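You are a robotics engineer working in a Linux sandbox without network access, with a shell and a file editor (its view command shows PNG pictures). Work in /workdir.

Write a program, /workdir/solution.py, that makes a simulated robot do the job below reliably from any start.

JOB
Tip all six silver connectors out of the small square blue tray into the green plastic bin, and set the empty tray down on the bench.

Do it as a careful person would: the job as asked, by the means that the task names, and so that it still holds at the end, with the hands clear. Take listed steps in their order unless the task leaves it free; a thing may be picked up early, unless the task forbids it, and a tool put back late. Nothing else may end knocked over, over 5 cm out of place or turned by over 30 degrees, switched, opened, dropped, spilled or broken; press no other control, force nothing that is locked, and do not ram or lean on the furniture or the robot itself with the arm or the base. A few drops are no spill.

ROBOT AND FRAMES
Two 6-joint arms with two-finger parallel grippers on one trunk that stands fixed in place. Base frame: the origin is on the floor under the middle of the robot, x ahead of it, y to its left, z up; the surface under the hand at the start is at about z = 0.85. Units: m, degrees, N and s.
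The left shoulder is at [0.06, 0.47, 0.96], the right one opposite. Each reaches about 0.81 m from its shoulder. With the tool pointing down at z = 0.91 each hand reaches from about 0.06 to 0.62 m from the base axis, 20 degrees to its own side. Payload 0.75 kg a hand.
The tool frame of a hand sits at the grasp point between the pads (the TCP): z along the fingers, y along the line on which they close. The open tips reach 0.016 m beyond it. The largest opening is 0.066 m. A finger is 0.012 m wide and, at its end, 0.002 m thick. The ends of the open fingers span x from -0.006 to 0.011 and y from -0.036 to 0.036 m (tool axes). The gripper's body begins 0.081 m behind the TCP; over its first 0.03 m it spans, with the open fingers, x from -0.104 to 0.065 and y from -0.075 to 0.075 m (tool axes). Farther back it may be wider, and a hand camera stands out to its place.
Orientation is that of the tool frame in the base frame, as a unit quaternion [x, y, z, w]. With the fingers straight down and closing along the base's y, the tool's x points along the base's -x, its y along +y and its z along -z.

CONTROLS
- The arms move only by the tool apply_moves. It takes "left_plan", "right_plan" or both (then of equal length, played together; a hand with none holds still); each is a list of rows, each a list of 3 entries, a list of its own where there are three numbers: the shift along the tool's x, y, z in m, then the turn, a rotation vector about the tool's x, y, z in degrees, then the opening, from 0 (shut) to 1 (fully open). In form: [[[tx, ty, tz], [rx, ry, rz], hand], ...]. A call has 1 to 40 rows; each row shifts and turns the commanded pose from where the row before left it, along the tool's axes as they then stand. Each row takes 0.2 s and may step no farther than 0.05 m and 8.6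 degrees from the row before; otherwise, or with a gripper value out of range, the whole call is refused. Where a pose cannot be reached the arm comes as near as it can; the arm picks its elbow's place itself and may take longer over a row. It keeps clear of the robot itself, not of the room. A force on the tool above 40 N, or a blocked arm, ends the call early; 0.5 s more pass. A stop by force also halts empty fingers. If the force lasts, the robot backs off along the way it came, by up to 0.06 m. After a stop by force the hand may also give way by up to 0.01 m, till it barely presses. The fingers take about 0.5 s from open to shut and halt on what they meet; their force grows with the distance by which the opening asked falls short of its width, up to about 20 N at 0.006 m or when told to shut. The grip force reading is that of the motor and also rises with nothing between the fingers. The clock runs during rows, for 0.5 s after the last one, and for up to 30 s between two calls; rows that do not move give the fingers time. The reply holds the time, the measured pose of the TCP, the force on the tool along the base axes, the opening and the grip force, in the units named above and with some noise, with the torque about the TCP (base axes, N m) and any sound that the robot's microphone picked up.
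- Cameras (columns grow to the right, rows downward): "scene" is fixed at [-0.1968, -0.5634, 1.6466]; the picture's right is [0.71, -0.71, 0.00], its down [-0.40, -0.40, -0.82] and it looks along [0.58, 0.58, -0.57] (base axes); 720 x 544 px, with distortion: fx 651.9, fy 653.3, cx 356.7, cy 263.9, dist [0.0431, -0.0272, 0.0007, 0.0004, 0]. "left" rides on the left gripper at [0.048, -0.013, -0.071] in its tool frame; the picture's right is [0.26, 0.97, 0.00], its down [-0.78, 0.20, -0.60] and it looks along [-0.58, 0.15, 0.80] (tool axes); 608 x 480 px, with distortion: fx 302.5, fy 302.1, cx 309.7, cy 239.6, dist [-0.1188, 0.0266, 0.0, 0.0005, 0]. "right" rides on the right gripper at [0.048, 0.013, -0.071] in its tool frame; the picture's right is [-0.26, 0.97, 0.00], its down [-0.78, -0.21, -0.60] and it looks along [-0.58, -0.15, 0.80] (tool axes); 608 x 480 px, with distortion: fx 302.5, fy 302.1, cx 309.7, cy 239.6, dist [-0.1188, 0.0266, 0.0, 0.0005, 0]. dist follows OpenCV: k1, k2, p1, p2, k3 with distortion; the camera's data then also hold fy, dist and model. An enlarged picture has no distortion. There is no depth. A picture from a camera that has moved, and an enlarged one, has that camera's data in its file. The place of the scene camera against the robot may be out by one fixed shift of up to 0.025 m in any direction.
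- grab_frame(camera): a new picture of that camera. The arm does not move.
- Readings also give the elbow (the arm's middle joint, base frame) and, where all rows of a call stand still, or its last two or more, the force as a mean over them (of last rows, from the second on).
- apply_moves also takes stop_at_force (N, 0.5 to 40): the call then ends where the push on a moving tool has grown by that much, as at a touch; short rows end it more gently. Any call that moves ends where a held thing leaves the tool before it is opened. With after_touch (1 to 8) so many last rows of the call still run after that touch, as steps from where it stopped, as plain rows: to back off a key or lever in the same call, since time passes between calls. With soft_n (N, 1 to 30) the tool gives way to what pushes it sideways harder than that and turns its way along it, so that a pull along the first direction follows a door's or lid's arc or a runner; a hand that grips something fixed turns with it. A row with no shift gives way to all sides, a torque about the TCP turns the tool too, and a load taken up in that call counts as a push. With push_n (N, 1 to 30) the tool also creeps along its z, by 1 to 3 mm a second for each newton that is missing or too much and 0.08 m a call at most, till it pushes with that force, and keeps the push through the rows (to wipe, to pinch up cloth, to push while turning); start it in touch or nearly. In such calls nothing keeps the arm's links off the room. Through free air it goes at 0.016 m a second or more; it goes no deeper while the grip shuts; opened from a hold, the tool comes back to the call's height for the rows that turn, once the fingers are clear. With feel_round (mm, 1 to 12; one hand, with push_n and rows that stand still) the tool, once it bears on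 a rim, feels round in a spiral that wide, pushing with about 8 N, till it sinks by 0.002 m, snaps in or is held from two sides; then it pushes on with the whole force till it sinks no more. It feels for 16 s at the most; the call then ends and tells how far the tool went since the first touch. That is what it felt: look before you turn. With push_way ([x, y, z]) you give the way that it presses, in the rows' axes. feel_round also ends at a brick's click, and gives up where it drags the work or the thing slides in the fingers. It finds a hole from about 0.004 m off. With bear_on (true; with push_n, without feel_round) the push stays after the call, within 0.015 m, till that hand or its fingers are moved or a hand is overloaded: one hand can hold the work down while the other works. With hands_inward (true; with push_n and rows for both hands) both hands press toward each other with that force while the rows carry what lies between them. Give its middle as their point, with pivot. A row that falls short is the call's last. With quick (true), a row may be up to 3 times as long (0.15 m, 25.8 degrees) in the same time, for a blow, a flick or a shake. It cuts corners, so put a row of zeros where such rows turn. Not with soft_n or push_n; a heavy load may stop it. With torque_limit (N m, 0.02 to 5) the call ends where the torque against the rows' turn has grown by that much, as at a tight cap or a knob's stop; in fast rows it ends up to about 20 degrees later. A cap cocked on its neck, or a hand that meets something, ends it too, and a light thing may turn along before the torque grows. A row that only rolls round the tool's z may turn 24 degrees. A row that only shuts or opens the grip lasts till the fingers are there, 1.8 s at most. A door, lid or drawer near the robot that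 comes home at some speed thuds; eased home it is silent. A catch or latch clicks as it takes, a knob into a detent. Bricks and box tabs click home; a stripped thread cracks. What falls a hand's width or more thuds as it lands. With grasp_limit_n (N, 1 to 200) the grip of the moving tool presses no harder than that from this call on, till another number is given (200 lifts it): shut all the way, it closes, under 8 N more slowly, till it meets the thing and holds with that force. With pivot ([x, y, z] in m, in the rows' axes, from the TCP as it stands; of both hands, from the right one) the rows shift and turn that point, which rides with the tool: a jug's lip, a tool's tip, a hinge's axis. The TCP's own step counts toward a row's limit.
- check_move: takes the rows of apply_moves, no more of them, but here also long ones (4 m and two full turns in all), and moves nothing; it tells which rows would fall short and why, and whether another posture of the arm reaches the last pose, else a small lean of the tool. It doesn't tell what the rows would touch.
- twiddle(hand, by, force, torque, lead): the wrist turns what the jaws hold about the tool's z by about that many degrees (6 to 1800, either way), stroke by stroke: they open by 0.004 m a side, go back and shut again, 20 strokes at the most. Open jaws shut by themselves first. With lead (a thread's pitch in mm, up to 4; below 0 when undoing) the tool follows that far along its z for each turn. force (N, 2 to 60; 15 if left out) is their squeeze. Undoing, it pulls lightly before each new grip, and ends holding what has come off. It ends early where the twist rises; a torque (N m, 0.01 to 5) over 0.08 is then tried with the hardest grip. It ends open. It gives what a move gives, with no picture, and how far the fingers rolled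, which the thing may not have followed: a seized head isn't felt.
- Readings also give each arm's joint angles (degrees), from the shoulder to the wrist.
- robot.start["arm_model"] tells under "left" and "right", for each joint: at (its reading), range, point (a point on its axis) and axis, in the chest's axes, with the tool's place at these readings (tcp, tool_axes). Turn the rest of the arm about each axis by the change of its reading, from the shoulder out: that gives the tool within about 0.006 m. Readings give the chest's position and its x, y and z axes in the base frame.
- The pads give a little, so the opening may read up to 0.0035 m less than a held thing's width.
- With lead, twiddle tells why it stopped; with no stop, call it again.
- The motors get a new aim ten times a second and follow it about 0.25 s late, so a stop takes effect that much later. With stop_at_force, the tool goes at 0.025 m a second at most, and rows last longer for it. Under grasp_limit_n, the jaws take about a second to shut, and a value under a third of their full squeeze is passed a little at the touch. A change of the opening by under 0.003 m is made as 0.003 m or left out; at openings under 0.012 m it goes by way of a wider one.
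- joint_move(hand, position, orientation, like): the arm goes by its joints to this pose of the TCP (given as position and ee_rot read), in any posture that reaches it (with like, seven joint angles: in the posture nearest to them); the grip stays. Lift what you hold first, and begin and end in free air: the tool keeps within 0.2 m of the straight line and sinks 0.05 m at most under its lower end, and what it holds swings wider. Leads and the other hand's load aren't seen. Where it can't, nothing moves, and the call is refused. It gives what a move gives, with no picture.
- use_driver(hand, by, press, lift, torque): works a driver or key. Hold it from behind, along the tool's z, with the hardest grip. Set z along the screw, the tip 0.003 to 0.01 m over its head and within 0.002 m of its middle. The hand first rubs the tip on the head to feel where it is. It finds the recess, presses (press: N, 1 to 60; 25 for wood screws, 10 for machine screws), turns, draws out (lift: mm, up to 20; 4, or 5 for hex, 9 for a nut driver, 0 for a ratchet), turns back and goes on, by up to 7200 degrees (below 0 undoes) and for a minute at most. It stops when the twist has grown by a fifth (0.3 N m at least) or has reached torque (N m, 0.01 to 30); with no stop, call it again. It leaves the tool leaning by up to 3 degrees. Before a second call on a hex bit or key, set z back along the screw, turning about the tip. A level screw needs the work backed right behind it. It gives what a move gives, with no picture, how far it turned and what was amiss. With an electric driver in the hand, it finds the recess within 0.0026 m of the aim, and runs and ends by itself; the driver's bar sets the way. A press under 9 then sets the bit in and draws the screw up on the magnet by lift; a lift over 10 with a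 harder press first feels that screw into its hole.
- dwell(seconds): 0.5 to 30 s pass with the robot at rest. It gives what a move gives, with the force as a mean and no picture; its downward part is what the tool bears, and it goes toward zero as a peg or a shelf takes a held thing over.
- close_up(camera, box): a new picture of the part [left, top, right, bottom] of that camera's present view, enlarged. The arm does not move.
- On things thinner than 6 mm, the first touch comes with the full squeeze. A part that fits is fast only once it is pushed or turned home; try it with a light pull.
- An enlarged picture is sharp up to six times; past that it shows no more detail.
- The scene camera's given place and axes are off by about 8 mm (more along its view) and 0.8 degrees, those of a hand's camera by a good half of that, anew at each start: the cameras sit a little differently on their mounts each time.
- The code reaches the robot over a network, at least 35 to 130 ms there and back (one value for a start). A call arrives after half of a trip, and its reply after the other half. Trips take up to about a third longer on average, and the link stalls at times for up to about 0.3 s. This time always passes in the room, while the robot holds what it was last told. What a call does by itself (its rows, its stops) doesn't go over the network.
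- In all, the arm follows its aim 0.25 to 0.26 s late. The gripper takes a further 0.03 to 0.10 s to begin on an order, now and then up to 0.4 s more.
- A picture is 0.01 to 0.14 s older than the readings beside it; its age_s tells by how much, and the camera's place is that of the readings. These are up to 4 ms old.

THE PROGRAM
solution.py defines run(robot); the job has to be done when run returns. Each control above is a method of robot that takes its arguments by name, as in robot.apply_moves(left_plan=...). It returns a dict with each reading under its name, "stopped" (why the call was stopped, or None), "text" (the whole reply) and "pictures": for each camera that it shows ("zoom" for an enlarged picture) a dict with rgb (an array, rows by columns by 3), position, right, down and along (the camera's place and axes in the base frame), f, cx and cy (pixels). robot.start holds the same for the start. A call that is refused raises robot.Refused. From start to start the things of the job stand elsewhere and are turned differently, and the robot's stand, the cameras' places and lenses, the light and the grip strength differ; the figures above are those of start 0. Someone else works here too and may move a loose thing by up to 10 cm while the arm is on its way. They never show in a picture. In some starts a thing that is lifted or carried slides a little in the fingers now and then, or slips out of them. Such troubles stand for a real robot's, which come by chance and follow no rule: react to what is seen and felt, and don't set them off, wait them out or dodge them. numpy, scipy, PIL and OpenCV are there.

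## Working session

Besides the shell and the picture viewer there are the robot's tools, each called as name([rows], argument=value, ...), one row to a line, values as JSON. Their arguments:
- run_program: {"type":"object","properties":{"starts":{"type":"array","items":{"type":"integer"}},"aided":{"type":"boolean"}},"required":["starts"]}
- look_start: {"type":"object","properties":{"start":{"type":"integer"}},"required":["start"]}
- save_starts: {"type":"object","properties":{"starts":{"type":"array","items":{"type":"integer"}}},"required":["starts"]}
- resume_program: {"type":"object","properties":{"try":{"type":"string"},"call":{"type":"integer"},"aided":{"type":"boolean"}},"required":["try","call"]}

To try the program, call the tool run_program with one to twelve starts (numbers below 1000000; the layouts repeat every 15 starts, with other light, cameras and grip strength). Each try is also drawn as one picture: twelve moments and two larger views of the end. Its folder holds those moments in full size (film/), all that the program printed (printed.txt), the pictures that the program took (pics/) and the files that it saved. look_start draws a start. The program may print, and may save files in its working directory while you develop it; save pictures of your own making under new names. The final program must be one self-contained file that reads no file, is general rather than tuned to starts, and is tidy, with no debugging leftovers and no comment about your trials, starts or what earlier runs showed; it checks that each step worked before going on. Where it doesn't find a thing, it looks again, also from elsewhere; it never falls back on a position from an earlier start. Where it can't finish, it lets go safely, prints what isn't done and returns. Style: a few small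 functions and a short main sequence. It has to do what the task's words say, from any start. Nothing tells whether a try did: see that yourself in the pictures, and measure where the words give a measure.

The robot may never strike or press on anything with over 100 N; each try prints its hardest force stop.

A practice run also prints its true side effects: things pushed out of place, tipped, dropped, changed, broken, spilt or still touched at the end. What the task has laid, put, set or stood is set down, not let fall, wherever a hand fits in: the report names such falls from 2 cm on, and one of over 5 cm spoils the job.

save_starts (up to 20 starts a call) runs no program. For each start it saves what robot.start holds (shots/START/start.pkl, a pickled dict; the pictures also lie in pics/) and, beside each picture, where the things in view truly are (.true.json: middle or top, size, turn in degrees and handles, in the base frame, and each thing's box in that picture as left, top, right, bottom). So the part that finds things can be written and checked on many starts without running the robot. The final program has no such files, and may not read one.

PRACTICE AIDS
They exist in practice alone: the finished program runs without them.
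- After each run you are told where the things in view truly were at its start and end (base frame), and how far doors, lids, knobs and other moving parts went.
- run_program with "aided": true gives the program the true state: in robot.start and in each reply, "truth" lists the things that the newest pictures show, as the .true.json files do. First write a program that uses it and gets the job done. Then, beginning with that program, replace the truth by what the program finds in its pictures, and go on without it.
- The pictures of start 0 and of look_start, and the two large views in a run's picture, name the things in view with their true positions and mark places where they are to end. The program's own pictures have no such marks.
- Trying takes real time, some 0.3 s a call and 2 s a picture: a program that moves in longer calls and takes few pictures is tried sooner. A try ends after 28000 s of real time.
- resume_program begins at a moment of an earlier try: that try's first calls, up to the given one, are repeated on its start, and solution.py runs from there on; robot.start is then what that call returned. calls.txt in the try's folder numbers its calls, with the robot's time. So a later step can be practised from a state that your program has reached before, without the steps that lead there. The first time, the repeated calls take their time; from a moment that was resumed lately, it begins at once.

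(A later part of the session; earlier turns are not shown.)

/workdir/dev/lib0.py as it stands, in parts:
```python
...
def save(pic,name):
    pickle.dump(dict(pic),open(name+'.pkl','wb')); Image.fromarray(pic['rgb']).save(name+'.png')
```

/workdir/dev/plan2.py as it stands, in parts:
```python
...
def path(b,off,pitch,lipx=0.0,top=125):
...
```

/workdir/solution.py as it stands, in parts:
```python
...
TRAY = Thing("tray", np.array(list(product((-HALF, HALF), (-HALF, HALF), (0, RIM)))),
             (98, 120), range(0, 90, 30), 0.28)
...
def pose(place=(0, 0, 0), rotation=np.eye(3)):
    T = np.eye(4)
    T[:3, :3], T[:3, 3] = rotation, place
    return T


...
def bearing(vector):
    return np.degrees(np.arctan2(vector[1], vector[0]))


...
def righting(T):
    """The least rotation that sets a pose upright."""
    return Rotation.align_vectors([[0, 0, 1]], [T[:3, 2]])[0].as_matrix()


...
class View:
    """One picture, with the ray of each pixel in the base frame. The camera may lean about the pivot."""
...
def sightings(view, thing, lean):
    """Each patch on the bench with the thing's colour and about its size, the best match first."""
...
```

View /workdir/runs/032_start200018/film.png

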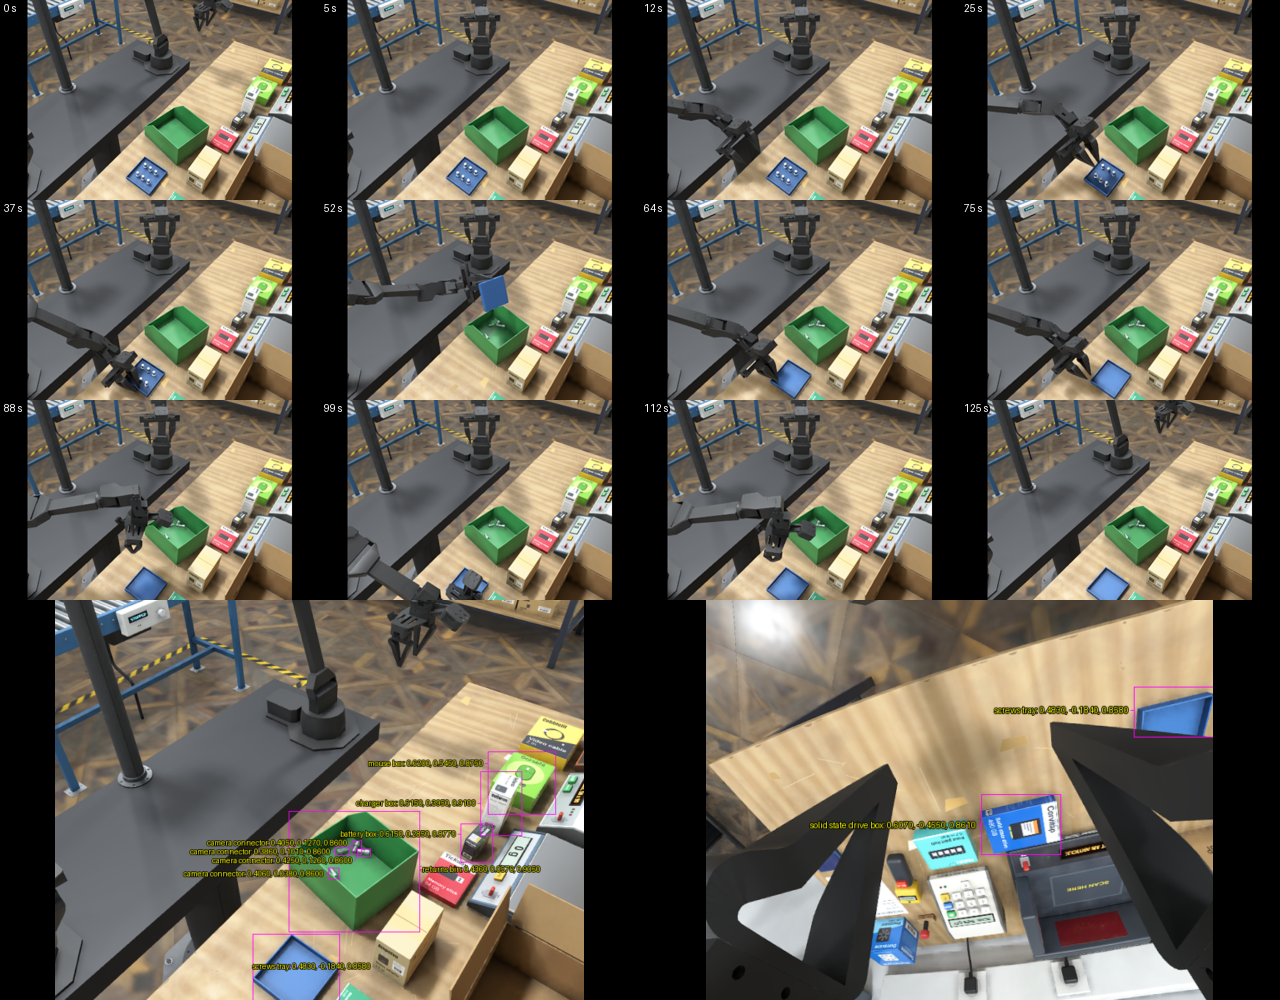

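View /workdir/runs/033_start930003/film.png

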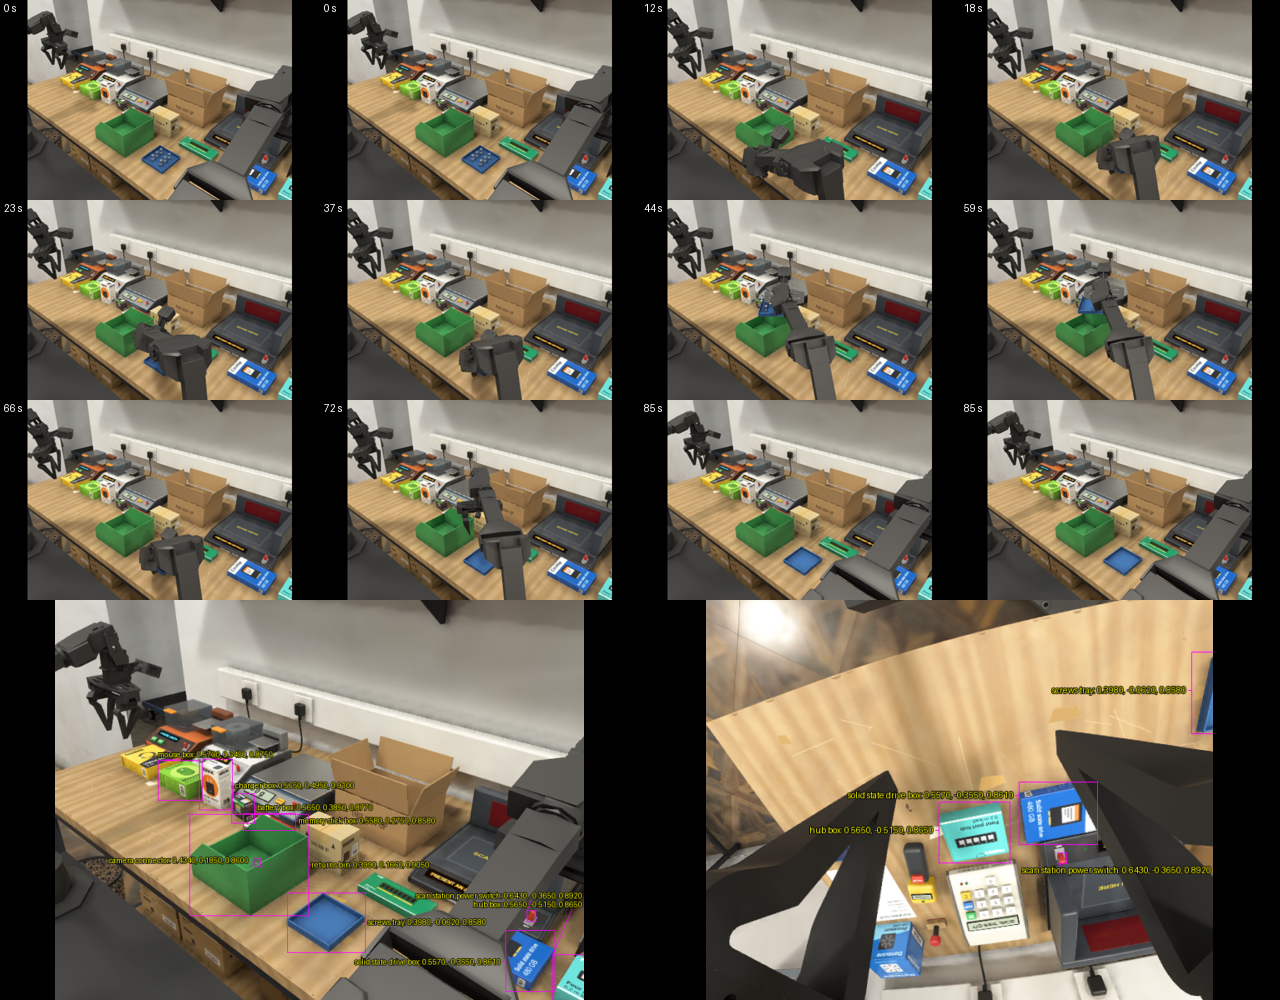

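```bash
cd /workdir; python3 -c "
from PIL import Image, ImageDraw
names=['067','069','071','079','081','086','089','091','099','101','103','105']
W,H=405,320
im=Image.new('RGB',(W*4,H*3))
for i,n in enumerate(names):
    p=Image.open(f'runs/033_start940009/pics/{n}_right.png').convert('RGB').resize((W,H))
    ImageDraw.Draw(p).text((5,5),n,fill=(255,0,0))
    im.paste(p,((i%4)*W,(i//4)*H))
im.save('dev/abort_940009.png')
"
```

```text
(no output)
```

View /workdir/dev/abort_940009.png

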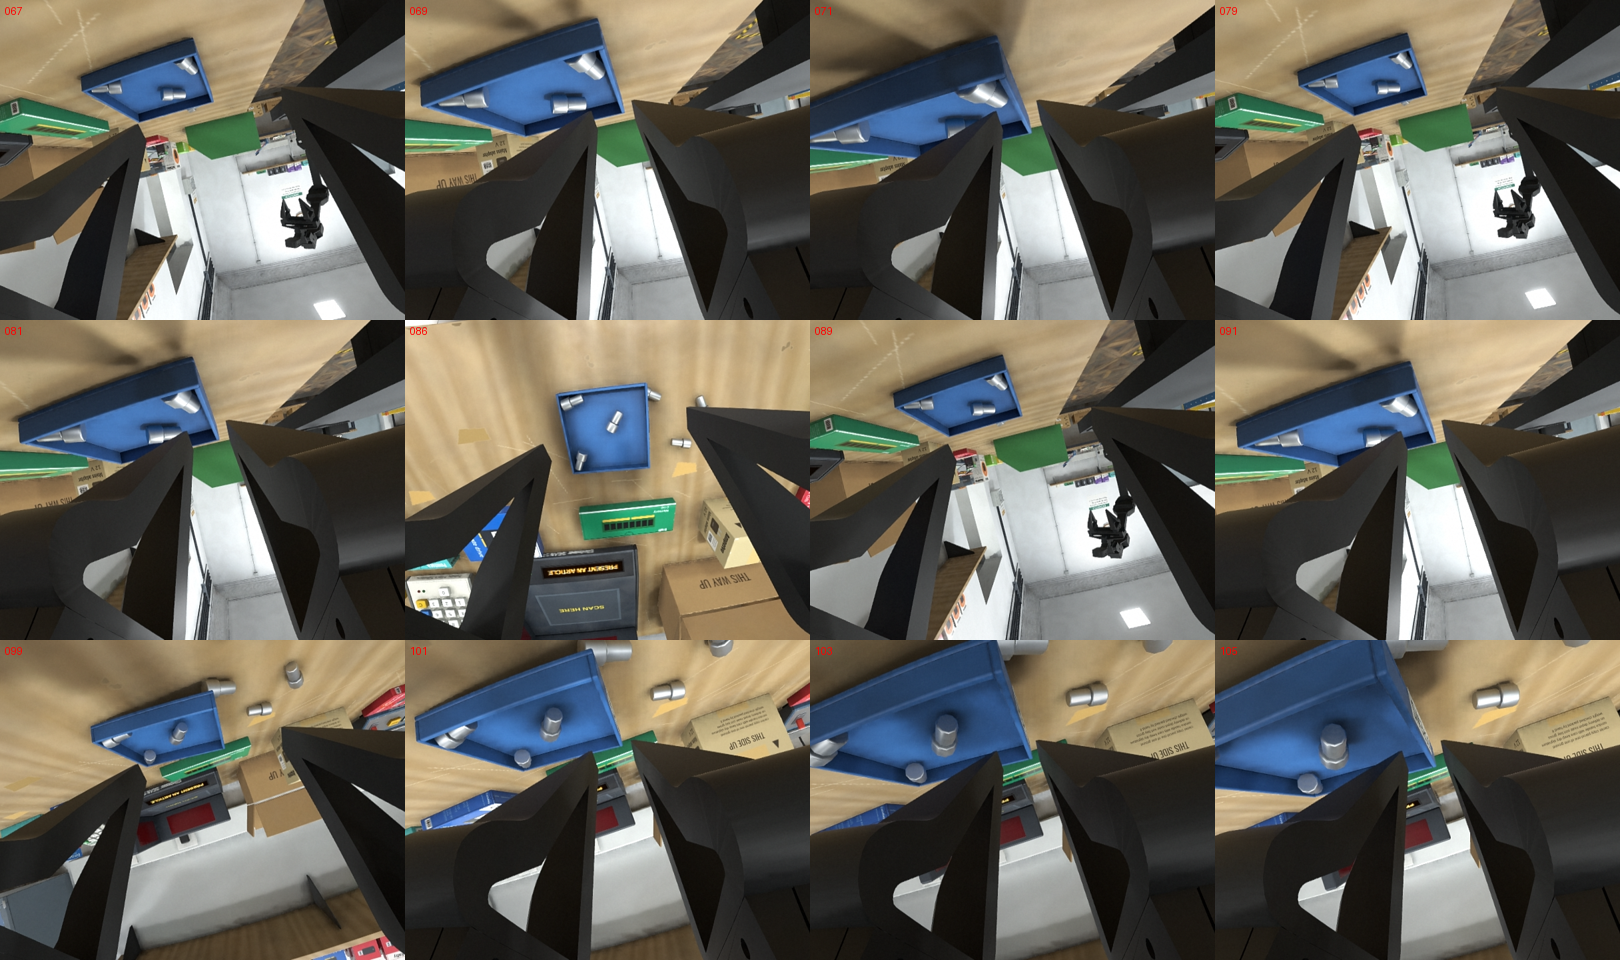

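```bash
cd /workdir; cat > dev/abort_check.py <<'EOF'
import json, sys
import numpy as np
from PIL import Image
sys.path.insert(0, '/workdir')
from solution import *
def load(n):
    p = json.load(open(f'runs/033_start940009/pics/{n}_right.json'))
    p['rgb'] = np.array(Image.open(f'runs/033_start940009/pics/{n}_right.png').convert('RGB'))
    return p
print(list(load('064').keys()))
for n in ['064', '076', '086', '096', '067', '069', '079', '081', '089', '091', '099', '101']:
    p = load(n)
    s = sightings(View(p), TRAY, 3)
    if s:
        s = s[0]
        print(n, 'cam', np.round(p['position'], 3), 'tray', np.round(s.pose[:3, 3], 4), 'yaw', round(bearing(s.pose[:3, 0]) % 90, 1), 'edge', round(s.edge, 2), 'fill', round(s.fill, 2),
              'lean', np.round(Rotation.from_matrix(righting(s.seen)).as_rotvec(degrees=True), 1))
    else:
        print(n, 'none')
EOF
PYTHONDONTWRITEBYTECODE=1 python3 dev/abort_check.py
```

```text
['position', 'right', 'down', 'along', 'f', 'cx', 'cy', 'fy', 'dist', 'model', 'age_s', 'rgb']
064 cam [ 0.468 -0.363  1.123] tray [ 0.5328 -0.3663  0.8607] yaw 3.2 edge 0.98 fill 0.92 lean [-4.6 -0.2  0. ]
076 cam [ 0.465 -0.354  1.129] tray [ 0.5322 -0.3665  0.8607] yaw 3.1 edge 1.0 fill 0.92 lean [-4.3  0.   0. ]
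086 cam [ 0.466 -0.361  1.131] tray [ 0.5324 -0.3672  0.8607] yaw 3.2 edge 1.0 fill 0.91 lean [-4.5 -0.   0. ]
096 cam [ 0.466 -0.362  1.132] tray [ 0.5317 -0.3676  0.8605] yaw 3.1 edge 1.0 fill 0.91 lean [-4.5  0.1  0. ]
067 cam [ 0.485 -0.575  0.947] tray [ 0.5425 -0.365   0.8339] yaw 2.9 edge 0.99 fill 0.9 lean [-5.9 -0.4  0. ]
069 cam [ 0.487 -0.507  0.91 ] tray [ 0.5419 -0.3643  0.8341] yaw 2.6 edge 0.92 fill 0.9 lean [-7.7  0.3  0. ]
079 cam [ 0.486 -0.582  0.946] tray [ 0.5422 -0.3673  0.8278] yaw 2.9 edge 1.0 fill 0.91 lean [-7. -0.  0.]
081 cam [ 0.486 -0.51   0.9  ] tray [ 0.5418 -0.3629  0.834 ] yaw 2.7 edge 0.97 fill 0.89 lean [-7.7  0.3  0. ]
089 cam [ 0.487 -0.583  0.945] tray [ 0.542  -0.3667  0.8281] yaw 2.9 edge 1.0 fill 0.91 lean [-6.8 -0.   0. ]
091 cam [ 0.487 -0.509  0.898] tray [ 0.5417 -0.3625  0.8345] yaw 2.7 edge 0.97 fill 0.88 lean [-7.6  0.1  0. ]
099 cam [ 0.334 -0.317  0.955] tray [ 0.5385 -0.362   0.8605] yaw 2.6 edge 1.0 fill 0.93 lean [-7.7 -1.   0. ]
101 cam [ 0.397 -0.304  0.939] tray [ 0.5388 -0.3604  0.8615] yaw 2.3 edge 1.0 fill 0.93 lean [-7.8 -1.   0. ]
```

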